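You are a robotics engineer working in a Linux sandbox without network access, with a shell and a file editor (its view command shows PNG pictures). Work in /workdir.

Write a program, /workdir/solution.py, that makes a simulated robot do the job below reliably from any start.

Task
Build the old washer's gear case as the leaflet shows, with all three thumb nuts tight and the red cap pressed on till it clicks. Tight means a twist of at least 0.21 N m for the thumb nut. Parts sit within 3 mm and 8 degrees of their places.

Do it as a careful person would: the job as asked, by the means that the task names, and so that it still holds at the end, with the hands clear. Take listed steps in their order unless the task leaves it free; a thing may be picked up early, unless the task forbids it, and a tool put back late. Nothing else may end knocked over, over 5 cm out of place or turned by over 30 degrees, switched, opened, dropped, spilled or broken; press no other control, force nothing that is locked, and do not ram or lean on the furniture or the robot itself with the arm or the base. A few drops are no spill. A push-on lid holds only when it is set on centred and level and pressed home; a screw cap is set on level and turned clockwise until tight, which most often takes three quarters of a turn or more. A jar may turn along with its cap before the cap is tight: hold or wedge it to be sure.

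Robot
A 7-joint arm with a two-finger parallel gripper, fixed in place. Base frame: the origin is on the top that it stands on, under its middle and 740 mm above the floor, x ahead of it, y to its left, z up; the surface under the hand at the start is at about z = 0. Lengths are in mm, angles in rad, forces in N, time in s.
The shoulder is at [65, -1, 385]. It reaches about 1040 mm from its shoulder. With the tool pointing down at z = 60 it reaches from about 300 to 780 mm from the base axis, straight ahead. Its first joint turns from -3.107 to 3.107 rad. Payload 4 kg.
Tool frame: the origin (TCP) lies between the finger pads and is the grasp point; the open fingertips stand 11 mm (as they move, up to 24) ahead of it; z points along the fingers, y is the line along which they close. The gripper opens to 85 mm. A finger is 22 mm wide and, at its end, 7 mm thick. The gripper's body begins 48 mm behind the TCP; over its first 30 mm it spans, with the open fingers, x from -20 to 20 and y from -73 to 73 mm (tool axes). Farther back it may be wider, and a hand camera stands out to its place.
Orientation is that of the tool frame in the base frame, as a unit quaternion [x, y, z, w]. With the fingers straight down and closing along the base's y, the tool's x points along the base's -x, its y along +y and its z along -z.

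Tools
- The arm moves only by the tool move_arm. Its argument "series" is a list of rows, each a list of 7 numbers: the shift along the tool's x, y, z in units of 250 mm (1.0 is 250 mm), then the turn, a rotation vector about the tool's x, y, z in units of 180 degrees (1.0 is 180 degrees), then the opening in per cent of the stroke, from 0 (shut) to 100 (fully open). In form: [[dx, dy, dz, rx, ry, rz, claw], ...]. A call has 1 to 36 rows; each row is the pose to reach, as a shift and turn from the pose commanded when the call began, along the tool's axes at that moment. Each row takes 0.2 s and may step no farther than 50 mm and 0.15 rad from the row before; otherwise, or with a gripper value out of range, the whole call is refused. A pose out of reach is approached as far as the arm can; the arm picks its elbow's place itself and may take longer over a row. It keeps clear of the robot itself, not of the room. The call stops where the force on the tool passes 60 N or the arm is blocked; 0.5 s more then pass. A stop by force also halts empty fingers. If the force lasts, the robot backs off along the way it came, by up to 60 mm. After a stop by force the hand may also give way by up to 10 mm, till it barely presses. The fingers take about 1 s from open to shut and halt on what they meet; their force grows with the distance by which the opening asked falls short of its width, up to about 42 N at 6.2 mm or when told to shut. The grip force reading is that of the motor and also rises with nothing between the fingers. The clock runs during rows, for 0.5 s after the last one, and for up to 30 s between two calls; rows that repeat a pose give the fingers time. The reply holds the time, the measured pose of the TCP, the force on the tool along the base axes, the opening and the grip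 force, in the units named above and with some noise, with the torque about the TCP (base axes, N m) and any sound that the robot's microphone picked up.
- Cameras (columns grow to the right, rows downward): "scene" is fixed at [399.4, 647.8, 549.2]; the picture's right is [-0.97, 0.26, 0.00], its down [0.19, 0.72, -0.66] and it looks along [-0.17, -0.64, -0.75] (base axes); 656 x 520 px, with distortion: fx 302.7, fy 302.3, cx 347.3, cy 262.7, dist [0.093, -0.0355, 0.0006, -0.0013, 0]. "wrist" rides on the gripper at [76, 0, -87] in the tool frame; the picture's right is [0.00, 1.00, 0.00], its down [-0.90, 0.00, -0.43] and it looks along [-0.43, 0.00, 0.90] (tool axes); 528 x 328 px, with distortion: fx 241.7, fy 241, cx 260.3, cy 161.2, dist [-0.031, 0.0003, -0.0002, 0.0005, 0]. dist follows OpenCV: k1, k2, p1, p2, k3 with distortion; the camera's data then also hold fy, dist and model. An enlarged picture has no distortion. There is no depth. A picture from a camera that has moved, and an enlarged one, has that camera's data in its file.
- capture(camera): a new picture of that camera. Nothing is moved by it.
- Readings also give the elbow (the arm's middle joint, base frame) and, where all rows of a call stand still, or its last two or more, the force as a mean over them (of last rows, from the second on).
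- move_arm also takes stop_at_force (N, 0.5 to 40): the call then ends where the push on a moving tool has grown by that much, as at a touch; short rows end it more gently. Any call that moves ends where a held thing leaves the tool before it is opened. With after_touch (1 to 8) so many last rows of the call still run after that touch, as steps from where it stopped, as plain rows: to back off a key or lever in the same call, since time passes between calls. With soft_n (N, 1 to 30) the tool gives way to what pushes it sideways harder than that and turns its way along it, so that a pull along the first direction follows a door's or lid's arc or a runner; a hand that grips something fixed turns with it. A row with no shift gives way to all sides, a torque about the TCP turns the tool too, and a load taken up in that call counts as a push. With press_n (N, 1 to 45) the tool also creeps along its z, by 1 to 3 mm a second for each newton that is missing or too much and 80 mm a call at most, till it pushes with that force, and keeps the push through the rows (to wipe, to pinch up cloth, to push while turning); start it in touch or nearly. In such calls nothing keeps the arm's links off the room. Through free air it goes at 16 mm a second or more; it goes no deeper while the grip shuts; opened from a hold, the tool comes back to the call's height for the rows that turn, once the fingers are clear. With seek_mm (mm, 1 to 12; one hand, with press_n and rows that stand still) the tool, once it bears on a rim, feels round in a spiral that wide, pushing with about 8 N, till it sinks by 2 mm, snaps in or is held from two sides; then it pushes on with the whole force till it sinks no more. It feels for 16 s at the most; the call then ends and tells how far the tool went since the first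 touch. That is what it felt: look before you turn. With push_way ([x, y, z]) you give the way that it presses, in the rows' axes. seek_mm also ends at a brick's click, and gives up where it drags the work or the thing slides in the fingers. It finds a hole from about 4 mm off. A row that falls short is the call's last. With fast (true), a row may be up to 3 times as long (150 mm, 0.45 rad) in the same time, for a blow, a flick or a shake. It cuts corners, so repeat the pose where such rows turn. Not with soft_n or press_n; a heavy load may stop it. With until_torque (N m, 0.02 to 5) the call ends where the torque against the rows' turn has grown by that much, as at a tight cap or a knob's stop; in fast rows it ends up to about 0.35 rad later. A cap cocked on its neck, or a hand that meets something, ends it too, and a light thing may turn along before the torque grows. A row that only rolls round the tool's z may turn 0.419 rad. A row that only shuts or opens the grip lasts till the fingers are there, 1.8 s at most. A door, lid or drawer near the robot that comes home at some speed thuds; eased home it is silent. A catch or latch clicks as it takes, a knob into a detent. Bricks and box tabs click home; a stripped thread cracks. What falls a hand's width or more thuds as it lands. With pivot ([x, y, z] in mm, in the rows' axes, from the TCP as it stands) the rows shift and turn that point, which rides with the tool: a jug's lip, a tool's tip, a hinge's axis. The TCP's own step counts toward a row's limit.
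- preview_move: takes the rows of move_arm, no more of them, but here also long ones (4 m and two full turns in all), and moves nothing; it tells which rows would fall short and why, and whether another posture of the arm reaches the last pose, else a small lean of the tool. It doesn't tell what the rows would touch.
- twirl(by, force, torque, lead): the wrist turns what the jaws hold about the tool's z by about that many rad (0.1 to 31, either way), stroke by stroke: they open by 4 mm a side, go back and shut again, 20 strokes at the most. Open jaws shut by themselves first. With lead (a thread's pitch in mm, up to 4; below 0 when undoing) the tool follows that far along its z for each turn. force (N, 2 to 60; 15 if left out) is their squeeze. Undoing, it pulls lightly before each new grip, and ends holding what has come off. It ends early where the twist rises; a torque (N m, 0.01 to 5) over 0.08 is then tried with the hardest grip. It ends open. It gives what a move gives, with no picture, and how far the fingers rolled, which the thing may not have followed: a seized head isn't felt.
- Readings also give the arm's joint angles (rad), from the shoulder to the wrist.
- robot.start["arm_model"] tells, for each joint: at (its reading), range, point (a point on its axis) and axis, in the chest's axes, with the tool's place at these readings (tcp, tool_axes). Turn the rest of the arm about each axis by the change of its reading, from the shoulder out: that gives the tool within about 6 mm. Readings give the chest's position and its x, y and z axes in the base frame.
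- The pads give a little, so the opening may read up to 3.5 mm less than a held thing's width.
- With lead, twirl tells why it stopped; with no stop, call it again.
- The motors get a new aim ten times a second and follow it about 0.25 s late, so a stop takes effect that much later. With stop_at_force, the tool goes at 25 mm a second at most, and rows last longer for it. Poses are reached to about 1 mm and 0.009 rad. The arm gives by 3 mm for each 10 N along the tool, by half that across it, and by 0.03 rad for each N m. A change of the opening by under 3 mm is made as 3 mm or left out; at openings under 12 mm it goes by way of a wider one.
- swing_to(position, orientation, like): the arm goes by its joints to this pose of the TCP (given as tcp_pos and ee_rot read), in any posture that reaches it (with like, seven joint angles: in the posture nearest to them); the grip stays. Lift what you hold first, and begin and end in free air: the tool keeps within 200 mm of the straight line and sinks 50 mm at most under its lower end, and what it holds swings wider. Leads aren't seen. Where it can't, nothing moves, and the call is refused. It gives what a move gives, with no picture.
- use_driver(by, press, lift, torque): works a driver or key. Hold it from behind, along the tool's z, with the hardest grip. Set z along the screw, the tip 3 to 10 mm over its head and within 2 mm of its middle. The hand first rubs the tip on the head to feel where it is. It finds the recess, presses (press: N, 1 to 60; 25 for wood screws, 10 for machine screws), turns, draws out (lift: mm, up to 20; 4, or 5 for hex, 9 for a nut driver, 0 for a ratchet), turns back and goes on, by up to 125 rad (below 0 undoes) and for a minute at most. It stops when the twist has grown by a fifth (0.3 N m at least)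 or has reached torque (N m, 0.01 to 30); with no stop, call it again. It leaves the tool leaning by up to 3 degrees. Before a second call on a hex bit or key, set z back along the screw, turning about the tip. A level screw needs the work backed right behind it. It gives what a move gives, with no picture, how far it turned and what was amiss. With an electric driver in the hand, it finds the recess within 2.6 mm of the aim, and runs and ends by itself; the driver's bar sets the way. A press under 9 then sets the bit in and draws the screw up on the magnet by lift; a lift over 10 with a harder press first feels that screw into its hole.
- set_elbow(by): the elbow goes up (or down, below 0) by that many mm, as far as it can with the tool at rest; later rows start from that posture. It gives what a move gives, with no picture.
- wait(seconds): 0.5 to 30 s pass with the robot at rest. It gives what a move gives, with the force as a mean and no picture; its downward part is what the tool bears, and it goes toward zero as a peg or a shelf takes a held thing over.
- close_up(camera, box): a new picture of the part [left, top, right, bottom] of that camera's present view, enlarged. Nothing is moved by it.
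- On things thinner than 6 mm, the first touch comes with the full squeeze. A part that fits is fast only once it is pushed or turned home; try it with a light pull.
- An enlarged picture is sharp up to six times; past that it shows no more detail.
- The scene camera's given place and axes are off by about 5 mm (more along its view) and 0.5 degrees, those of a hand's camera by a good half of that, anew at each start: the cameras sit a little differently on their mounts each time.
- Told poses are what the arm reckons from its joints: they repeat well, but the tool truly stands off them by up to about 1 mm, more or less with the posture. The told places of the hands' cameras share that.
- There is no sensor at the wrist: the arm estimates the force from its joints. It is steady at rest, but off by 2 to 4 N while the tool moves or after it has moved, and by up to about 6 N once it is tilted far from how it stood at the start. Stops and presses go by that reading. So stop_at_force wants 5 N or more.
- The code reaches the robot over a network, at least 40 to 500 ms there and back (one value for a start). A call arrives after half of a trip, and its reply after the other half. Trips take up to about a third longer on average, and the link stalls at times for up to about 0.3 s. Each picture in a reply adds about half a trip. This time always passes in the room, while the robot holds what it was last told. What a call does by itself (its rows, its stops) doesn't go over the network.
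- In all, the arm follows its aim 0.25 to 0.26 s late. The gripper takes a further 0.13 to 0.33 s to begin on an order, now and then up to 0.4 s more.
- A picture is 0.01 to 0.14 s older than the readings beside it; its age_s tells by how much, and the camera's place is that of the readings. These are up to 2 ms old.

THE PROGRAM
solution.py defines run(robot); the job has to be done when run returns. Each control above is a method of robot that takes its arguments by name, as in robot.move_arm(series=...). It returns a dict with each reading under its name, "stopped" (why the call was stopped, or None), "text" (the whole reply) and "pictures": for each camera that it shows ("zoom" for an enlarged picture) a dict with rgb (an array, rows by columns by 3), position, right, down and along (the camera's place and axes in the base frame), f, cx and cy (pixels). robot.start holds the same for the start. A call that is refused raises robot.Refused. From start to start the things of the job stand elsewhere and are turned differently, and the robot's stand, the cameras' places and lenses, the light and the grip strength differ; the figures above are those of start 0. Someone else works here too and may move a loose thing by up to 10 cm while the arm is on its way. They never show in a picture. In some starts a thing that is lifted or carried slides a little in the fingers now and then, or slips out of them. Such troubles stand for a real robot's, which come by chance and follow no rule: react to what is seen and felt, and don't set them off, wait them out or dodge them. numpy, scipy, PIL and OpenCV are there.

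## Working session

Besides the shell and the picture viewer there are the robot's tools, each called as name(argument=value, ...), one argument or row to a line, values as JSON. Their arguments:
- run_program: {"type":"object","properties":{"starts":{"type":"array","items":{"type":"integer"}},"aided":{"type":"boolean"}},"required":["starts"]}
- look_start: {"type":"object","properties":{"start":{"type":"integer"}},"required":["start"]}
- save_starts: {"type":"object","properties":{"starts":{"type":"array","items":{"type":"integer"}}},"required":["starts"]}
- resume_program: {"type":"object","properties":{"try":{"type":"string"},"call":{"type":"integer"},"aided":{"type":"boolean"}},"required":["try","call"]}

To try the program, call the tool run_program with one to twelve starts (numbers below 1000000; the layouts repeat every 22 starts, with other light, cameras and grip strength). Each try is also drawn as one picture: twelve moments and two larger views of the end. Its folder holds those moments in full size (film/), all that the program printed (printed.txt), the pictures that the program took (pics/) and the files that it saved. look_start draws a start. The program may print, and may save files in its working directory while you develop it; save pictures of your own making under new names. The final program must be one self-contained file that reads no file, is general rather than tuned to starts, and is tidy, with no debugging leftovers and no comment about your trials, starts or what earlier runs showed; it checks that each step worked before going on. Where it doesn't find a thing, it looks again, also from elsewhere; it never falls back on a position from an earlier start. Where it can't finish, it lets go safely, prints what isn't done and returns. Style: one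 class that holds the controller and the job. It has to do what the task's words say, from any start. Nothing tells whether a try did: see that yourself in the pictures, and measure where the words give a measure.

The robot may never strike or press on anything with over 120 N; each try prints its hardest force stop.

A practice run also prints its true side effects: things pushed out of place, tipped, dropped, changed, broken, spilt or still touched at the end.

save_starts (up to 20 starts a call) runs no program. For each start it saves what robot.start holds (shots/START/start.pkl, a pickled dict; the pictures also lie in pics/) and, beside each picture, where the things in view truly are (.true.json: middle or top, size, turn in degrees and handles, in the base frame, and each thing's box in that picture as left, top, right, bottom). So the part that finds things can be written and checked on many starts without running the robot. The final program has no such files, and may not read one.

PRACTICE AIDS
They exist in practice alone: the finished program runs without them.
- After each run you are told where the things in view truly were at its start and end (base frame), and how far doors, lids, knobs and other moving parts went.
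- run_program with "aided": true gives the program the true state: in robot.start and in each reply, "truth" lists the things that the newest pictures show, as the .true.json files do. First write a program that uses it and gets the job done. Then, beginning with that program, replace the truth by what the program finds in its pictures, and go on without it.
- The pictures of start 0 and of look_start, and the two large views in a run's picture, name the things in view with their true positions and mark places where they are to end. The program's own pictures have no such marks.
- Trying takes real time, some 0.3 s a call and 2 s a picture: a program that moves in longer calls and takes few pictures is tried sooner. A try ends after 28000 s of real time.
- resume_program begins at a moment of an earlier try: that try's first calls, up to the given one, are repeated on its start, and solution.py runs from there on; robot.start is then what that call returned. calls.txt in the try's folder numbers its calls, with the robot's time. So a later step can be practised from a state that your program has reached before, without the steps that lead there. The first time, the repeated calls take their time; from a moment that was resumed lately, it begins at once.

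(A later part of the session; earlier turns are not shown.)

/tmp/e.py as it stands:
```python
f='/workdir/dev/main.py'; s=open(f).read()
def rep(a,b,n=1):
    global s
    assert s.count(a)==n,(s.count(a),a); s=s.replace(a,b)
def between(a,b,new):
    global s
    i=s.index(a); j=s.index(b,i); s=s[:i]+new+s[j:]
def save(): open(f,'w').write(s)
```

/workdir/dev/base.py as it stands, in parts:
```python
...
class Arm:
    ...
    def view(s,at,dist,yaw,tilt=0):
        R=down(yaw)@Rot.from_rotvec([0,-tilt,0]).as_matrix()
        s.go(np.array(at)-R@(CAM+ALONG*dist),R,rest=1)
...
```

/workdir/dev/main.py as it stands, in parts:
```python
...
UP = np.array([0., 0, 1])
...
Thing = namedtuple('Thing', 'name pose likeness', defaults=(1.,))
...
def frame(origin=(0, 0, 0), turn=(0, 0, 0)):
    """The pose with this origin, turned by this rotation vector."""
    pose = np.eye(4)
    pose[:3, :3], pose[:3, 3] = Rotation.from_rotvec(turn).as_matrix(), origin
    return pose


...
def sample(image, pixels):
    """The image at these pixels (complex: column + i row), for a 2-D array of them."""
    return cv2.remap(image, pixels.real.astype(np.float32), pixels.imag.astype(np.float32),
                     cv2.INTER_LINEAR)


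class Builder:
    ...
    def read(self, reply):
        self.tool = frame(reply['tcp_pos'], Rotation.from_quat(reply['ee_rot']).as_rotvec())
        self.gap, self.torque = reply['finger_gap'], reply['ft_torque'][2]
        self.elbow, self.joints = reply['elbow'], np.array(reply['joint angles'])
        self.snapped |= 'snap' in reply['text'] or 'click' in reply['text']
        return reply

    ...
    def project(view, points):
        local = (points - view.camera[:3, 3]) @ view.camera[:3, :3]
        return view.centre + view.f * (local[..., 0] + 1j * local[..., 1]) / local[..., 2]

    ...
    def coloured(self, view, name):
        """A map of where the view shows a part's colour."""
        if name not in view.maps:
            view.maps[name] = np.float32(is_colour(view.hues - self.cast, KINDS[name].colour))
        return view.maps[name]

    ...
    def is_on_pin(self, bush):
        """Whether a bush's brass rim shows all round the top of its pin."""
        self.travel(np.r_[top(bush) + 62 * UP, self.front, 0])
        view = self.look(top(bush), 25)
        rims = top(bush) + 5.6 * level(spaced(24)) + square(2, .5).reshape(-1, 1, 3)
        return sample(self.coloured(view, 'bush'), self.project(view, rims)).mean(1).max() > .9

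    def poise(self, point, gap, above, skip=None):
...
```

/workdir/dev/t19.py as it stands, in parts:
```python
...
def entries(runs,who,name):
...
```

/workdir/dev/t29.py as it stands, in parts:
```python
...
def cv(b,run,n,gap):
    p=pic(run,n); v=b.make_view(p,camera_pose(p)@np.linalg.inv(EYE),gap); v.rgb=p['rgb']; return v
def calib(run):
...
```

```bash
cd /workdir && python - <<'EOF'
exec(open('/tmp/e.py').read())
rep("""        return sample(self.coloured(view, 'bush'), self.project(view, rims)).mean(1).max() > .9
""","""        hue = sample(view.hues, self.project(view, rims)) - self.cast
        return (hue[..., 0] - hue[..., 1] > .32).mean(1).max() > .9
""")
save()
EOF
sed -n 330,720p dev/main.py
```

```text
        try:
            reply = self.read(self.robot.move_arm(series=series, **options))
        except self.robot.Refused as refusal:
            self.strained = True
            raise Setback(refusal) from None
        stopped = reply['stopped'] or ''
        if options and 'asked' in stopped:
            return True
        self.strained |= 'out of reach' in reply['text']
        if stopped or 'out of reach' in reply['text']:
            self.adopt_reading()
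            raise Setback(stopped or 'a pose was out of reach')
        return False

    def move(self, *stances, step=45., free=True, guard=None):
        """Go through these stances; True if a straight, guarded move met something.

        Rows count from the commanded pose, which is tracked in `aim`; in free air it is
        drawn toward the measured pose, so that what error is left gets smaller.
        """
        path = [self.goal]
        for stance in stances:
            change = stance - path[-1]
            count = max(np.linalg.norm(change[:3]) / step, np.linalg.norm(change[3:]) / .13, 1)
            path += list(np.linspace(path[-1], stance, int(np.ceil(count)) + 1)[1:])
        for first in range(1, len(path), 22):
            piece = path[first:first + 22]
            poses = [np.linalg.inv(self.aim) @ tool_pose(stance) for stance in piece]
            met = self.send([(pose[:3, 3], Rotation.from_matrix(pose[:3, :3]).as_rotvec())
                             for pose in poses], **({'stop_at_force': guard} if guard else {}))
            way, self.goal = (piece[-1] - self.goal)[:3], piece[-1].copy()
            if met:
                self.goal[:3] -= way * (way @ (self.goal[:3] - self.tool[:3, 3])) / (way @ way)
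            self.aim = tool_pose(self.goal)
            if met:
                return True
        if free and not guard:
            error = np.linalg.inv(self.aim) @ self.tool
            self.aim = self.aim @ frame(.5 * error[:3, 3],
                                        .3 * Rotation.from_matrix(error[:3, :3]).as_rotvec())
        return False

    def rise_to(self, z, **options):
        return self.move(np.r_[self.goal[:2], z, self.goal[3:]], **options)

    def grip(self, opening):
        self.opening = opening
        self.send([((0, 0, 0), (0, 0, 0))])

    def touch(self, lowest):
        """Sink till the fingertips rest firmly on something; how high they stand there."""
        for _ in range(3):
            self.rise_to(lowest, step=3, guard=7)
            touched = self.tool[2, 3]
            self.rise_to(touched - 3, free=False)
            if self.tool[2, 3] > touched - 1.2:
                return self.tool[2, 3] - fingertip(self.opening)
        raise Setback('nothing was felt where it should be')

    def release(self):
        """Take the load off the arm and open the fingers a little."""
        self.rise_to(max(self.tool[2, 3] - 1, self.goal[2]), free=False)
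        self.grip(max(self.gap, self.opening) + 6)

    def roll(self, angle, sink=0., **options):
        """Roll the upright hand clockwise from above; True if it ended at the torque asked for."""
        count = int(abs(angle) / .41) + 1
        shares = np.arange(1, count + 1) / count
        met = self.send([(UP * sink * share, UP * angle * share) for share in shares], **options)
        if met:
            self.adopt_reading()
        else:
            self.goal -= 0, 0, sink, angle, 0
            self.aim = self.aim @ frame(UP * sink, UP * angle)
        return met

    def azimuth(self, point):
        return wrapped(np.arctan2(*(point - self.shoulder)[1::-1]), self.front)

    def reaches(self, stance):
        """Whether the arm gets there; leaning far at a slant to the arm turns its wrist over."""
        wrist = apply(tool_pose(stance), (0, 0, -self.hand_length))
        aside = abs(stance[3] - self.azimuth(stance[:3]))
        far = np.linalg.norm((stance[:3] - self.shoulder)[:2]) > 450
        return (275 < np.linalg.norm(wrist - self.shoulder) < sum(self.links) - 25 and aside < 2.6
                and (stance[4] < .52 or aside < .35 or far and 1.35 < aside < 1.7))

    def righted(self, stance):
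        """The stance with the hand as upright as the arm's reach allows a little above it."""
        leans = (lean for lean in np.arange(6) * .07
                 if self.reaches(np.r_[stance[:2], self.floor + 120, stance[3], lean]))
        return np.r_[stance[:4], next(leans, 0)]

    def raise_elbow(self):
        """Bring the elbow back up, away from the room, if it has sunk to one side."""
        line = apply(self.tool, (0, 0, -self.hand_length)) - self.shoulder
        (upper, lower), span = self.links, np.linalg.norm(line)
        along = (upper ** 2 - lower ** 2 + span ** 2) / (2 * span)
        highest = along * line[2] + np.sqrt(max(upper ** 2 - along ** 2, 0)) * np.hypot(*line[:2])
        sunk = self.shoulder[2] + highest / span - self.elbow[2]
        if sunk > 25:
            self.read(self.robot.set_elbow(by=float(sunk)))

    def posed(self, joints):
        """The tool's pose at these joint angles."""
        model = self.robot.start['arm_model']
        pose = np.r_[np.c_[np.transpose(model['tool_axes']), model['tcp']], [(0, 0, 0, 1)]]
        turns = model['axis'] * (joints - model['at'])[:, None]
        for turn, point in zip(turns[::-1], model['point'][::-1]):
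            pose = turned(pose, turn, point)
        return frame(self.robot.start['chest position']) @ pose

    def swing(self, target, z):
        """Go toward these joint angles in short swings, in which the tool keeps near a height."""
        low, high = np.transpose(self.robot.start['arm_model']['range']) + [[.1], [-.1]]
        for near in np.linspace(self.joints, target, int(abs(target - self.joints).max() / .5) + 2):
            wanted = np.clip(z, self.tool[2, 3] - 100, self.tool[2, 3] + 100)
            joints = least_squares(lambda x: np.r_[x - near, (self.posed(x)[2, 3] - wanted) / 20],
                                   near.clip(low, high), bounds=(low, high)).x
            pose = self.posed(joints)
            with suppress(self.robot.Refused):
                self.read(self.robot.swing_to(
                    position=pose[:3, 3].tolist(), like=joints.tolist(),
                    orientation=Rotation.from_matrix(pose[:3, :3]).as_quat().tolist()))
        self.adopt_reading()

    def untwist(self):
        """Bring the arm high over the mat, with its elbow up and its wrist not turned over."""
        home = tool_pose(np.r_[self.mat[:2, 3], self.aloft, self.front, 0])
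        plain = least_squares(
            lambda x: np.r_[((self.posed(x) - home) / (1, 1, 1, 300)).ravel(), x[2], x[4]],
            (self.azimuth(home[:3, 3]), .5, 0, 1.5, 0, 1, 0)).x
        with suppress(Setback):
            self.rise_to(self.aloft)
        for z in (0, -90, 120):
            self.swing(plain, self.aloft + z)
            self.strained = abs(self.joints - plain).max() > .5
            if not self.strained:
                break

    def clear_height(self, stance):
        """The least height of the TCP at which hand and load pass over everything here."""
        below = fingertip(min(self.opening, self.gap)) + 11 * abs(stance[4])
        width = self.gap / 2 + 55 + 200 * (abs(stance[4]) > .4)
        if self.held:
            pose = tool_pose(np.r_[0, 0, 0, stance[3:]]) @ self.held.pose
            load = surface(Thing(self.held.name, pose))
            spread = np.hypot(*load.T[:2]).max()
            below, width = max(below, .08 * spread - load[:, 2].min()), max(width, spread + 20)
        tops = [middle(thing)[2] + height(thing.name) / 2 * abs(thing.pose[2, 2])
                + radius(thing.name) * np.hypot(*thing.pose[:2, 2])
                for things, doubt in ((self.built, 0), (self.loose, 60)) for thing in things
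                if np.linalg.norm(middle(thing)[:2] - stance[:2])
                < width + radius(thing.name) + doubt]
        return max(tops + [self.floor + height('ring')]) + 12 + below

    def withdraw(self):
        """Rise straight out of whatever is near, unless the hand is clear already."""
        if self.goal[2] < self.clear_height(self.goal) - 1:
            self.rise_to(self.clear_height(self.goal))

    def travel(self, stance):
        """Go straight up, across as low as is safe, and stop above or at the stance."""
        corners, leaning = [self.goal, stance], max(abs(self.goal[4]), abs(stance[4])) > .4
        if leaning:
            corners[1:1] = [self.righted(corner) for corner in corners]
        path = np.vstack([
            np.linspace(a, b, 2 + int(max(np.linalg.norm((b - a)[:2]) / 30, abs(b - a)[4] / .13)))
            for a, b in zip(corners, corners[1:])])
        heights = np.array([self.clear_height(point) for point in path])
        heights[0], heights[-1] = max(heights[0], self.goal[2]), max(heights[-1], stance[2])
        end = np.r_[stance[:2], heights[-1], stance[3:]]
        apart = abs(np.arange(len(path)) - np.arange(len(path))[:, None]).clip(1) - 1
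        heights = (heights - 25 * apart).max(1)
        path[:, 2] = np.minimum(np.maximum.accumulate(heights),
                                np.maximum.accumulate(heights[::-1])[::-1])
        path = np.vstack([path, end])
        turning = np.cumsum(abs(np.diff(path[:, 3:], axis=0, prepend=path[:1, 3:])).sum(1))
        legs = turning // (.6 if leaning else 2.4)
        for leg in np.unique(legs):
            self.move(*path[legs == leg])
            if self.joints[5] < -.3 - abs(self.goal[4]):
                self.strained = True
                raise Setback('the wrist has turned over')
            if legs[-1]:
                self.raise_elbow()

    def others(self, thing):
        return [other for other in self.built + self.loose if other is not thing]

    def roomiest(self, choices, skip=None):
        """The cheapest of (cost, gap, one or more stances) choices, crowding included."""
        things = [surface(thing) for thing in self.others(skip)] + [self.backdrop]
        points, firsts = np.vstack(things), np.cumsum([0] + [len(some) for some in things[:-1]])
        best, least = None, np.inf
        for cost, gap, *stances in sorted(choices, key=lambda choice: choice[0]):
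            if cost < least and all(self.reaches(stance + (0, 0, z, 0, 0))
                                    for stance in stances for z in (0, 80)):
                room = np.min([clearance(stance, gap, points) for stance in stances], axis=0)
                cost += ((7 - np.minimum.reduceat(room, firsts)).clip(0) ** 2).sum()
                cost += 250 * (room < 1).any() + 3 * (room < 1).sum()
                cost += 3000 * (room[firsts[-1]:] < 5).any()
                if cost < least:
                    best, least = (gap, *stances), cost
        if best is None:
            raise Setback('the place is out of reach')
        return best

    def yaws(self, span=90, step=7.5):
        """(cost, yaw) for yaws round the one that keeps the camera on the mat's free side."""
        turns = np.radians(np.arange(-span, span + 1, step))
        return zip(4 * abs(turns), self.front + turns)

    # ------------------------------------------------------------------ seeing

    def look(self, points, margin):
        """An enlarged wrist picture of these points with a margin round them."""
        around = (np.reshape(points, (-1, 1, 3)) + margin * level(spaced(8))).reshape(-1, 3)
        local = apply(np.linalg.inv(self.tool @ self.eye @ self.mount), around)
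        pixels = self.lens['f'] * local[:, :2] / local[:, 2:].clip(10)
        pixels += self.lens['cx'], self.lens['cy']
        full = np.array(self.lens['rgb'].shape[1::-1])
        low, high = pixels.min(0).clip(0, full), pixels.max(0).clip(0, full)
        size = full * np.clip(((high - low) / full).max(), 1 / 6, 1)
        corner = ((low + high - size) / 2).clip(0, full - size)
        box = [round(float(edge)) for edge in (*corner, *(corner + size))]
        reply = self.robot.close_up(camera='wrist', box=box)
        return self.make_view(reply['pictures']['zoom'], self.tool, self.gap)

    def make_view(self, picture, tool, gap):
        """A picture with its camera's pose and a map of its edges' directions."""
        smooth = cv2.GaussianBlur(np.log(picture['rgb'].astype(np.float32) + 30), (0, 0), .8)
        slopes = [cv2.Sobel(smooth, cv2.CV_32F, *order, scale=.125) for order in ((1, 0), (0, 1))]
        tensor = ((slopes[0] + 1j * slopes[1]) ** 2).sum(2)
        power = np.abs(tensor).astype(np.float32)
        rows, columns = np.indices(power.shape)
        here, across = columns + 1j * rows, np.exp(.5j * np.angle(tensor))
        ridge = (power >= sample(power, here + across)) & (power > sample(power, here - across))
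        noise = 12 * np.median(power) + 1e-5
        edges = ridge * tensor / (power + noise)
        told = camera_pose(picture)
        return SimpleNamespace(
            told=told, camera=told @ self.mount, f=picture['f'], tool=tool, gap=gap,
            centre=picture['cx'] + 1j * picture['cy'], slopes=slopes, noise=noise, maps={},
            edges=np.dstack([edges.real, edges.imag]).astype(np.float32),
            hues=hues(picture['rgb']), glare=(picture['rgb'].max(2) > 235).astype(np.float32))

    @staticmethod
    def project(view, points):
        local = (points - view.camera[:3, 3]) @ view.camera[:3, :3]
        return view.centre + view.f * (local[..., 0] + 1j * local[..., 1]) / local[..., 2]

    def in_sight(self, view, name, pose, points):
        """Which of a part's own points are hidden neither by itself nor by the fingers."""
        rays = apply(np.linalg.inv(pose), view.camera[:3, 3]) - points
        rays /= np.linalg.norm(rays, axis=1, keepdims=True)
        way = points[:, None] + rays[:, None] * np.geomspace(.5, 90, 40)[:, None]
        hidden = within(name, way, .2)
        x, y, z = apply(np.linalg.inv(view.tool) @ pose, way).transpose(2, 0, 1)
        behind, aside = fingertip(view.gap) - z, abs(y) - view.gap / 2
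        hidden |= (abs(x) < 12) & (behind > -1) & (aside > -.3) & (aside < 9 + .7 * behind)
        pixels = self.project(view, apply(pose, points))
        rows, columns = view.edges.shape[:2]
        return (~hidden.any(1) & (abs(pixels.real - columns / 2) < columns / 2 - 3)
                & (abs(pixels.imag - rows / 2) < rows / 2 - 3))

    def outline(self, view, name, pose):
        """Points, directions and weights of the edges that a part shows, in its own frame."""
        section, lying = KINDS[name].section, is_lying(pose)
        rims = [(UP * z, r, max(weight, .7 * lying)) for r, z, weight in section
                if r and (weight or lying)]
        if name == 'cover':
            rims += [(ear, r, 1) for ear in ears() for r in EAR_RIMS]
        pieces = []
        for centre, r, weight in rims:
            angles = spaced(int(np.clip(4 * r, 28, 90)))
            pieces.append(np.c_[centre + r * level(angles), level(angles + np.pi / 2),
                                np.full(len(angles), weight)])
        eye = apply(np.linalg.inv(pose), view.camera[:3, 3])
        for (r, low, _), (r_above, high, _) in zip(section, section[1:]):
            if (abs(r - r_above) < (1 if lying else .1) and high > low + (4 if lying else 12)
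                    and np.hypot(*eye[:2]) > 2 * r):
                grazing = np.arccos(r / np.hypot(*eye[:2])) * np.array([-1, 1])
                steps = (np.arange(low + 1, high - .9) if lying
                         else np.linspace(low + 2, high - 2, 12))
                pieces += [np.r_[r * side + UP * z, UP, 1 if lying else .5][None]
                           for side in level(np.arctan2(eye[1], eye[0]) + grazing) for z in steps]
        edge = np.vstack(pieces)
        edge = edge[self.in_sight(view, name, pose, edge[:, :3])]
        return edge[:, :3], edge[:, 3:6], edge[:, 6]

    def normals(self, view, pose, points, directions):
        along = (self.project(view, apply(pose, points + .1 * directions))
                 - self.project(view, apply(pose, points)))
        return 1j * along / (abs(along) + 1e-9)

    def match(self, view, pose, outline, shifts, blur):
        """How well the picture's edges follow the outline (about 0 to 1) at each shift."""
        points, directions, weights = outline
        if not len(points) or not len(shifts):
            return np.zeros(len(shifts))
        blur = round(max(blur, 1.) * 4) / 4
        if blur not in view.maps:
            view.maps[blur] = cv2.GaussianBlur(view.edges, (0, 0), blur) * blur * 2.5
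        wanted = self.normals(view, pose, points, directions) ** 2
        scores, enough = [], min(weights.sum() / 20, 1)
        if is_lying(pose):
            # All directions count alike, or any two parallel lines would pass for a pair of rims.
            weights = weights / (np.exp(1.5 * np.outer(wanted, wanted.conj()).real) @ weights)
        for some in np.array_split(shifts, len(shifts) // 2000 + 1):
            seen = sample(view.maps[blur], self.project(view, apply(pose, points) + some[:, None]))
            agree = (seen[..., 0] * wanted.real + seen[..., 1] * wanted.imag).clip(-.5, 1)
            scores.append(enough * agree @ weights / weights.sum())
        return np.concatenate(scores)

    def fit(self, view, name, guesses, span, rise=0., axes=(), tries=5, doubt=0., colour=0.):
        """The pose that best explains the picture near one of the guesses, and its score.

        It may lie `span` to the side and `rise` higher or lower, and may turn about `axes`;
        each millimetre away from the first guess counts `doubt` against it, and filling a patch
        of the part's colour counts `colour` for it.
        """
        ray = top(Thing(name, guesses[0])) - view.camera[:3, 3]
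        distance, ray = np.linalg.norm(ray), ray / ray[2]
        scale, leverage = view.f / distance, .6 * distance / max(radius(name), height(name) / 3)

        def rate(pose, shifts, blur):
            score = self.match(view, pose, self.outline(view, name, pose), shifts, blur)
            return score, colour and colour * np.subtract(*self.tint(view, name, pose, shifts))

        def peaks(poses, span, step, reach, count):
            lift = step * leverage
            lifts = np.arange(-int(reach / lift + .5), int(reach / lift + .5) + 1) * lift
            shifts = square(span, step)[:, :, None] + lifts[:, None] * ray
            scores = [sum(rate(pose, shifts.reshape(-1, 3), .6 * step * scale)) for pose in poses]
            scores = np.reshape(scores, (-1, *shifts.shape[:3]))
            cells = np.argwhere(scores == maximum_filter(scores, 3))
            cells = cells[np.argsort(-scores[tuple(cells.T)])[:count]]
            return [frame(shifts[tuple(cell[1:])]) @ poses[cell[0]] for cell in cells]

        coarse, results = max(span / 7, .1), []
        starts = [(pose, coarse) for pose in peaks(guesses, span, coarse, rise, tries)]
        for pose, step in starts + [(guesses[0], .6)] * (doubt > 0):
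            while step * scale > 1.2:
                pose, = peaks([pose], 1.5 * step, step / 3, min(rise, 1.5 * step * leverage), 1)
                step /= 3
            pose = self.polish(view, name, pose, [ray * rise], axes)
            (score,), tint = rate(pose, STILL, 1)
            strayed = np.linalg.norm((pose - guesses[0])[:3, 3])
            results.append((score + tint - doubt * strayed, pose, score))
        return max(results, key=lambda result: result[0])[1:]

    def polish(self, view, name, pose, slides, axes):
        """Move the outline onto the nearest edges, to a fraction of a pixel."""
        points, directions, weights = self.outline(view, name, pose)
        if len(points) < 10:
            return pose
        slides = np.vstack([np.eye(3)[:2] * 10, slides])
        turns = np.reshape(axes, (-1, 3))
        pivot, ticks = top(Thing(name, pose)), np.arange(-3, 3.1, .5)

        def moved(x):
            return frame(x[:3] @ slides) @ turned(pose, x[3:] @ turns, pivot)

        x = np.zeros(3 + len(turns))
        for _ in range(3):
            across = self.normals(view, moved(x), points, directions)[:, None]
            start = self.project(view, apply(moved(x), points))
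            line = start[:, None] + across * ticks
            slope = (sample(view.slopes[0], line) * across.real[..., None]
                     + sample(view.slopes[1], line) * across.imag[..., None])
            power = (slope ** 2).sum(2)
            peaks = (power[:, 1:-1] >= power[:, :-2]) & (power[:, 1:-1] > power[:, 2:])
            peak = (peaks * power[:, 1:-1] * np.exp(-.4 * ticks[1:-1] ** 2)).argmax(1) + 1
            before, at, after = (np.sqrt(power[np.arange(len(peak)), peak + k]) for k in (-1, 0, 1))
            fraction = .5 * (before - after) / np.minimum(before - 2 * at + after, -1e-9)
            found = start + across[:, 0] * (ticks[peak] + .5 * fraction.clip(-1, 1))
            trust = np.sqrt(weights * peaks.any(1) * at ** 2 / (at ** 2 + view.noise))

            def misses(x):
                off = (self.project(view, apply(moved(x), points)) - found) * across[:, 0].conj()
                return np.r_[trust * off.real, x]

            x = least_squares(misses, x, loss='cauchy', f_scale=.5, max_nfev=8).x
        return moved(x)

    def coloured(self, view, name):
        """A map of where the view shows a part's colour."""
        if name not in view.maps:
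            view.maps[name] = np.float32(is_colour(view.hues - self.cast, KINDS[name].colour))
        return view.maps[name]
```

```bash
cd /workdir && sed -n 1290,1650p dev/main.py
```

```text
        self.regroup()
        if not self.held:
            return
        self.measure_held(self.look(surface(self.in_hand()), 12))
        name, lean = self.held.name, np.clip(self.slant(), *LEANS)
        may_topple = abs(self.slant() - lean) > .25
        needed = max(radius(name), height(name) * may_topple)
        spots = apply(self.mat, square(self.mat_size[1] / 2, 30).reshape(-1, 3))
        spots = spots[self.off_mat(spots) < -needed - 10]
        taken = np.vstack([surface(thing) for thing in self.built + self.loose])[::3, :2]
        rooms = [np.linalg.norm(taken - spot[:2], axis=1).min() - needed for spot in spots]
        costs = 3 * (45 - np.array(rooms)).clip(0)
        costs += np.linalg.norm(spots - self.tool[:3, 3], axis=1) / 20
        choices = []
        for cost, yaw in self.yaws(180, 15):
            part = Thing(name, tool_pose(np.r_[0, 0, 0, yaw, lean]) @ self.held.pose)
            offset = np.r_[-middle(part)[:2], self.floor - surface(part)[:, 2].min()]
            stances = [np.r_[spot + offset, yaw, lean] for spot in spots]
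            choices += [(cost + more + 30 * self.tries_at(stance), self.gap + 6, stance)
                        for more, stance in zip(costs, stances)]
        _, stance = self.roomiest(choices)
        self.tried.append(stance)
        self.travel(stance)
        self.move(stance - (0, 0, 2, 0, 0), step=5, guard=8)
        pose, self.offered = self.let_go().pose, False
        standing = frame(pose[:3, 3], UP * np.arctan2(pose[1, 0], pose[0, 0]))
        self.loose.append(Thing(name, pose if may_topple else standing))

    def yaw_for(self, seat):
        """The yaw in which to put the held part on its seat."""
        if self.held.name == 'cover':
            ear = (tool_pose(self.stance_for(seat[:3, 3], 0)) @ self.held.pose)[:3, 0]
            turn = np.arctan2(seat[1, 0], seat[0, 0]) - np.arctan2(ear[1], ear[0])
            return wrapped(turn, self.front, 2 * np.pi / 3)
        _, stance = self.roomiest((cost, self.gap + 6, self.stance_for(seat[:3, 3], yaw))
                                  for cost, yaw in self.yaws())
        return stance[3]

    def sight(self, seat, peg, entry):
        """Bring the held part over its peg and measure both; the seat follows the peg."""
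        name, target = self.held.name, np.r_[seat[:2, 3], entry]
        stance = self.stance_for(target + 14 * UP, self.yaw_for(seat))
        if radius(name) < 30:
            lift = max(self.clear_height(stance) - stance[2], 0)
            ray = (tool_pose(stance) @ self.eye)[:3, 3] + lift * UP - target
            hidden = radius(name) + 9 - (lift + 14) * .8 * np.hypot(*ray[:2]) / ray[2]
            stance[:3] -= level(stance[3]) * max(hidden, 0)
        self.travel(stance)
        view = self.look(np.vstack([surface(self.in_hand()), target + 9 * level(spaced(4))]), 6)
        if not self.measure_held(view):
            self.set_down()
            raise Setback('it was not seen in the hand')
        if radius(name) < 30:
            tip = TIPS[peg.name]
            expected = frame((*target[:2], top(peg)[2] - height(tip)))
            pose, score = self.fit(view, tip, [expected], 5, doubt=.02)
            for known in [seat] + [thing.pose for thing in self.built]:
                known[:2, 3] += (pose[:2, 3] - target[:2]) * (score > .4)

    def start_on(self, target, yaw):
        """Lower the held part onto a peg's top; True if it may have begun to slip over it."""
        near = self.stance_for(target + 7 * UP, yaw)
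        self.move(np.r_[near[:2], self.goal[2], near[3:]])
        if self.move(near, step=5, guard=10):
            return False
        self.move(near - (0, 0, 5, 0, 0))
        self.move(self.stance_for(target - 4.5 * UP, yaw), step=3, free=False)
        return self.foot()[2] < target[2] - 1.2 or self.held.name == 'planet'

    def slide_down(self, seat, yaw):
        """Lower the held part toward its seat, giving way to the peg; True if it got there."""
        for _ in range(6):
            before = self.foot()
            self.move(self.stance_for(np.r_[before[:2], seat[2, 3] - 2], yaw), step=4, guard=12)
            if self.foot()[2] < seat[2, 3] + 1.5:
                return True
            if self.held.name == 'planet':
                # A planet that has caught on its bush comes free with a twist under a light push.
                deeper = self.foot() - 4.5 * UP
                self.move(*(self.stance_for(deeper, yaw + turn) for turn in (0, .25, -.25, 0)),
                          step=4, free=False)
            if self.foot()[2] > before[2] - .3:
                break
        return False

    def put_on(self, seat, peg, entry):
        """Put the held part on its peg, as far down as it goes in the fingers, and let go."""
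        name = self.held.name
        for nudge in NUDGES:
            self.sight(seat, peg, entry)
            if not -.3 < self.slant() < .5:
                break
            yaw, self.offered = self.yaw_for(seat) if name == 'cover' else self.goal[3], True
            if not self.start_on(apply(frame((*seat[:2, 3], entry), UP * yaw), (*nudge, 0)), yaw):
                continue
            if name in PRESS_FITS:
                deeper = np.r_[self.foot()[:2], entry - 11]
                self.move(self.stance_for(deeper, yaw), step=3, free=False)
            elif not self.slide_down(seat, yaw):
                # Lifting a planet that has jammed would pull its bush off the pin.
                if radius(name) > 30 or entry - self.foot()[2] < (1.8 if name == 'planet' else 3):
                    continue
            self.let_go()
            return
        self.set_down()
        raise Setback('it would not go on')

    def height_on(self, name, seat, entry):
        """How high over its seat a part sits on its peg, or None if it is not seen there."""
        upright = [frame(UP * z) @ seat for z in np.arange(0, entry - seat[2, 3] + 3, 3)]
        cocked = [pose @ frame(turn=turn)
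                  for pose in upright for turn in square(.08, .08).reshape(-1, 3)]
        aside = self.front + (1 if self.goal[3] < self.front else -1)
        for yaw, ring_needs in ((self.goal[3], .45), (aside, .35)):
            self.travel(np.r_[seat[:2, 3], entry + height(name) + 36, yaw, 0])
            view = self.look([seat[:3, 3], top(Thing(name, upright[-1]))], radius(name) + 4)
            for guesses in (upright, cocked):
                pose, score = self.fit(view, name, guesses, 2, 2, np.eye(3)[:2] * .1)
                (inside,), _ = self.tint(view, name, pose)
                needed = np.clip(.65 - .5 * inside, ring_needs if name == 'ring' else .3, .5)
                if name == 'sun':
                    # By its outline alone, a bush in line with the bare post passes for its tip.
                    pose = self.swung(view, pose)
                if score > needed and pose is not None and np.linalg.norm((pose - seat)[:2, 3]) < 4:
                    return (pose - seat)[2, 3] + radius(name) * max(np.hypot(*pose[:2, 2]) - .06, 0)
        return None

    def is_on_pin(self, bush):
        """Whether a bush's brass rim shows all round the top of its pin."""
        self.travel(np.r_[top(bush) + 62 * UP, self.front, 0])
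        view = self.look(top(bush), 25)
        rims = top(bush) + 5.6 * level(spaced(24)) + square(2, .5).reshape(-1, 1, 3)
        hue = sample(view.hues, self.project(view, rims)) - self.cast
        return (hue[..., 0] - hue[..., 1] > .32).mean(1).max() > .9

    def poise(self, point, gap, above, skip=None):
        """Hold the fingertips a little over a point; the TCP's height if they rest on it."""
        home = point + UP * fingertip(gap)
        stances = [(cost, np.r_[home, yaw, 0]) for cost, yaw in self.yaws()]
        _, stance = self.roomiest(((cost + 9 * self.tries_at(stance), gap + 6, stance)
                                   for cost, stance in stances), skip)
        self.tried.append(stance)
        self.travel(stance + (0, 0, above + 12, 0, 0))
        self.grip(gap)
        self.rise_to(home[2] + above + 3)
        return home[2]

    def press(self, thing, above):
        """Push a part home with the fingertips; True if it went home.

        A press fit is pushed harder by steps, a loose one only lightly: if it has caught, it
        would give with a jerk, and it comes free when the push is taken off.
        """
        home = self.poise(top(thing), 0 if thing.name in ('cap', 'sun', 'bush') else 15, above)
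        done, before = False, home + max(above, 2)
        limit = 23 if thing.name in PRESS_FITS else min(6 + len(self.tried), 16)
        for beyond in np.minimum((8, 11, 16, 20, 23, 23), limit):
            deepest = self.goal[2] - 3 if before < home + 1.5 else -np.inf
            self.rise_to(max(max(before, home) - beyond, deepest), step=4, free=False)
            reached = self.tool[2, 3]
            stands = max(before - .4, home - 3) < reached < home + 1.5
            done = self.snapped if thing.name == 'cap' else stands
            if done:
                break
            before = reached
        self.release()
        self.withdraw()
        return done

    def feel(self, nut):
        """How high over its seat a nut stands on its stud."""
        above = self.touch(self.poise(top(nut), 15, 12) - 3) - top(nut)[2]
        self.rise_to(self.tool[2, 3] + 10)
        return above

    def twist(self, steps):
        """The mean torque against some small clockwise steps of the hand."""
        readings = []
        for _ in range(steps):
            self.roll(.05)
            readings.append(self.torque)
        return np.mean(readings)

    def screw(self, nut, above, angle, gauge=False):
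        """Turn a nut clockwise, stroke by stroke, from where `feel` left the hand.

        A nut that is tight slips in the fingers; with `gauge`, tell the twist that this takes.
        """
        kind, strokes = KINDS['nut'], int(angle / 4.6) + 1
        home, swing = top(nut) + UP * (fingertip(kind.width) - kind.depth), angle / strokes
        first, twist = self.azimuth(home) + swing / 2, None
        self.grip(kind.width + 9)
        for stroke in range(strokes):
            self.roll(self.goal[3] - first)
            gauging = gauge and stroke == strokes - 1
            idle = self.twist(10) if gauging else 0
            self.move(np.r_[home + UP * above, first, 0])
            self.grip(0)
            if abs(self.gap - kind.width) > 3.5:
                raise Setback('the fingers did not close on it')
            sink = min(PITCH * swing / (2 * np.pi), max(above, 0))
            self.roll(swing, sink + .5, until_torque=2.5 * TIGHT)
            above -= sink
            twist = self.twist(7) - idle if gauging else None
            self.grip(kind.width + 9)
        self.withdraw()
        return twist

    def check_hold(self):
        """Note whether the part is still between the fingers."""
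        if self.held:
            self.grip(0)
            if self.gap < 5:
                self.held, self.last_seen = None, self.tool[:3, 3]

    def regroup(self):
        """After a setback: let go of what was gripped by mistake, and rise clear."""
        self.check_hold()
        if not self.held and self.gap > max(self.opening + 3, 5):
            self.grip(self.gap + 8)
        if self.strained:
            self.untwist()
            self.check_hold()
        self.withdraw()

    # ------------------------------------------------------------------ the job

    def install(self, name, seat, peg, entry=None):
        """Put one part in its place and make sure that it sits there."""
        entry = top(peg)[2] if entry is None else entry
        self.tried, self.refuted, self.last_seen = [], [], seat[:3, 3]
        self.searches, self.offered, forced = 0, False, False
        for _ in range(30):
            try:
                self.regroup()
                let_go = self.offered and not self.held
                above = self.height_on(name, seat, entry) if let_go else None
                slack = SLACK.get(name, 2.4 if forced else -9 if name in PRESS_FITS else 1.6)
                proud = above is not None and above > slack
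                if name == 'planet' and not (self.held or proud or self.is_on_pin(peg)):
                    self.refit(peg)
                elif above is None or (name == 'ring' and proud):
                    self.offered = forced = False
                    if not self.held:
                        self.pick(name)
                    if not -.3 < self.slant() < .5 or self.gap > KINDS[name].width + 3.5:
                        self.set_down()
                    else:
                        self.put_on(seat, peg, entry)
                elif proud:
                    forced = self.press(Thing(name, seat), above)
                else:
                    self.built.append(Thing(name, seat))
                    return self.built[-1]
            except Setback as setback:
                print(f'{name}: {setback}')
        raise RuntimeError(f'the {name} could not be fitted')

    def refit(self, bush):
        """Put back a bush that a planet has drawn off its pin; that planet goes aside first."""
        self.built = [thing for thing in self.built if thing.pose is not bush.pose]
        if self.missing('planet'):
            if self.offered:
                self.offered = False
                self.loose.append(Thing('planet', bush.pose.copy()))
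            self.pick('planet')
            self.set_down()
        if self.is_on_pin(bush):
            self.built.append(bush)
        else:
            print('bush: it has come off its pin')
            self.install('bush', bush.pose, Thing('pin', bush.pose))
        self.offered = False

    def run_down(self, nut):
        """Screw a nut down to just short of the cover."""
        for _ in range(8):
            try:
                self.regroup()
                self.tried, above = [], self.feel(nut)
                if above < 1:
                    return
                self.screw(nut, above, 2 * np.pi * (above - .6) / PITCH)
            except Setback as setback:
                print(f'nut: {setback}')
        raise RuntimeError('a nut does not run down its stud')

    def tighten(self, nut, gauge):
        """Turn a nut till it sits on the cover and, with `gauge`, is felt to be tight."""
        twist = None
        for _ in range(5):
            try:
                self.regroup()
                self.tried, above = [], self.feel(nut)
                if above < .6 and twist is not None and twist > TIGHT:
                    return True
                twist = self.screw(nut, above, 2 * np.pi * max(above, 0) / PITCH + 2.5, gauge)
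                if not gauge:
                    return False
            except Setback as setback:
                print(f'nut: {setback}')
        return False

    def fasten(self, nuts):
        """Tighten the nuts evenly: one that is tight long before the others cocks the cover."""
        for nut in nuts:
            self.run_down(nut)
        for nut in nuts:
            self.tighten(nut, gauge=False)
        self.doubts += ['a nut was not felt to be tight'
                        for nut in nuts if not self.tighten(nut, gauge=True)]

    def build(self):
        """The leaflet's steps, in their order."""
        self.survey()
        base, post, *pegs = self.built
        self.install('bearing', over(post, 0), post)
        bushes = [self.install('bush', over(pin, 0), pin) for pin in pegs[:4]]
        for bush in bushes:
            self.install('planet', over(bush, 10), bush)
        gear_tops = over(post, height('bearing') + GEAR)[2, 3]
        sun = self.install('sun', over(post, height('bearing')), post, gear_tops - 1.5)
        self.install('bearing', over(sun, GEAR), sun)
        ring = self.install('ring', over(base, PLATE), None, gear_tops)
        cover = self.install('cover', over(ring, height('ring')), sun)
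        self.fasten([self.install('nut', over(stud, height('ring') + EAR_TOP), stud)
                     for stud in pegs[4:]])
        seal = self.install('seal', over(cover, height('cover')), sun)
        pulley = self.install('pulley', over(seal, height('seal')), sun)
        self.install('cap', over(pulley, height('pulley')), sun)

    def finish(self):
        """Put down whatever is still held and take the hand well clear."""
        for last_resort in (False, False, True):
            try:
                self.regroup()
                if self.held and last_resort:
                    self.rise_to(self.floor, step=5, guard=8)
                    self.let_go()
                elif self.held:
                    self.set_down()
                self.rise_to(max(self.goal[2], self.floor + 220))
                return
            except (Setback, self.robot.Refused) as trouble:
                print(f'While withdrawing: {trouble}')

    def run(self):
        try:
            self.build()
            print(f'The gear case is built, but {self.doubts[0]}.' if self.doubts else
                  'The gear case is built: the thumb nuts are tight and the cap has clicked.')
        except Exception as trouble:
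            left = {name: COUNTS[name] - self.count(name, self.built) for name in PARTS}
            listed = ', '.join(f'{count} {name}' for name, count in left.items() if count)
            print(f'Not finished: {trouble}. Still to be fitted: {listed}.')
        self.finish()


def run(robot):
    Builder(robot).run()
```

```bash
cd /workdir && awk 'length>100' dev/main.py | wc -l && python -c "import ast;ast.parse(open('dev/main.py').read())" && cat > dev/t33.py <<'EOF'
import sys; sys.path.insert(0,'/workdir/dev')
from t29 import *
b=calib('036_start21')
for n in (294,330,529,212,271):
    v=cv(b,'036_start21',n,28)
    b.travel=lambda s:None; b.look=lambda *a:v; b.front=0
    print(n,b.is_on_pin(Thing('bush',b.built[4].pose)))
EOF
python dev/t33.py; cp dev/main.py dev/main_v11.py; cp dev/main.py solution.py; grep -n "open(\|pickle\|imwrite\|truth" solution.py; python -m pyflakes solution.py 2>&1 | head
```

```text
0
294 False
330 False
529 False
212 False
271 False
python3.13: No module named pyflakes
```

```bash
cd /workdir && cat > dev/t33.py <<'EOF'
import sys; sys.path.insert(0,'/workdir/dev')
from t29 import *
b=calib('036_start21')
for n in (294,330,529,212,271):
    v=cv(b,'036_start21',n,28)
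    b.travel=lambda s:None; b.look=lambda *a:v; b.front=0
    print(n,[bool(b.is_on_pin(Thing('bush',b.built[k].pose))) for k in (2,3,4,5)])
ok=tot=0
for name,r in (('planet',10),('bush',0)):
    for run,n,pos,ax,sc,d in entries(['028','029','033','037'],'height_on',name):
        if abs(d[2])>2.4 or sc<.4: continue
        try: b,v,p=lv(run,n)
        except Exception: continue
        b.travel=lambda s:None; b.look=lambda *a:v; b.front=0
        r_=b.is_on_pin(Thing('bush',frame(pos-d-UP*r))); tot+=1; ok+=r_
        if not r_: print(run,n)
print(ok,tot)
EOF
python dev/t33.py
```

```text
294 [False, False, False, False]
330 [True, False, False, False]
529 [True, True, False, True]
212 [False, False, False, True]
271 [True, False, False, True]
317 317
```

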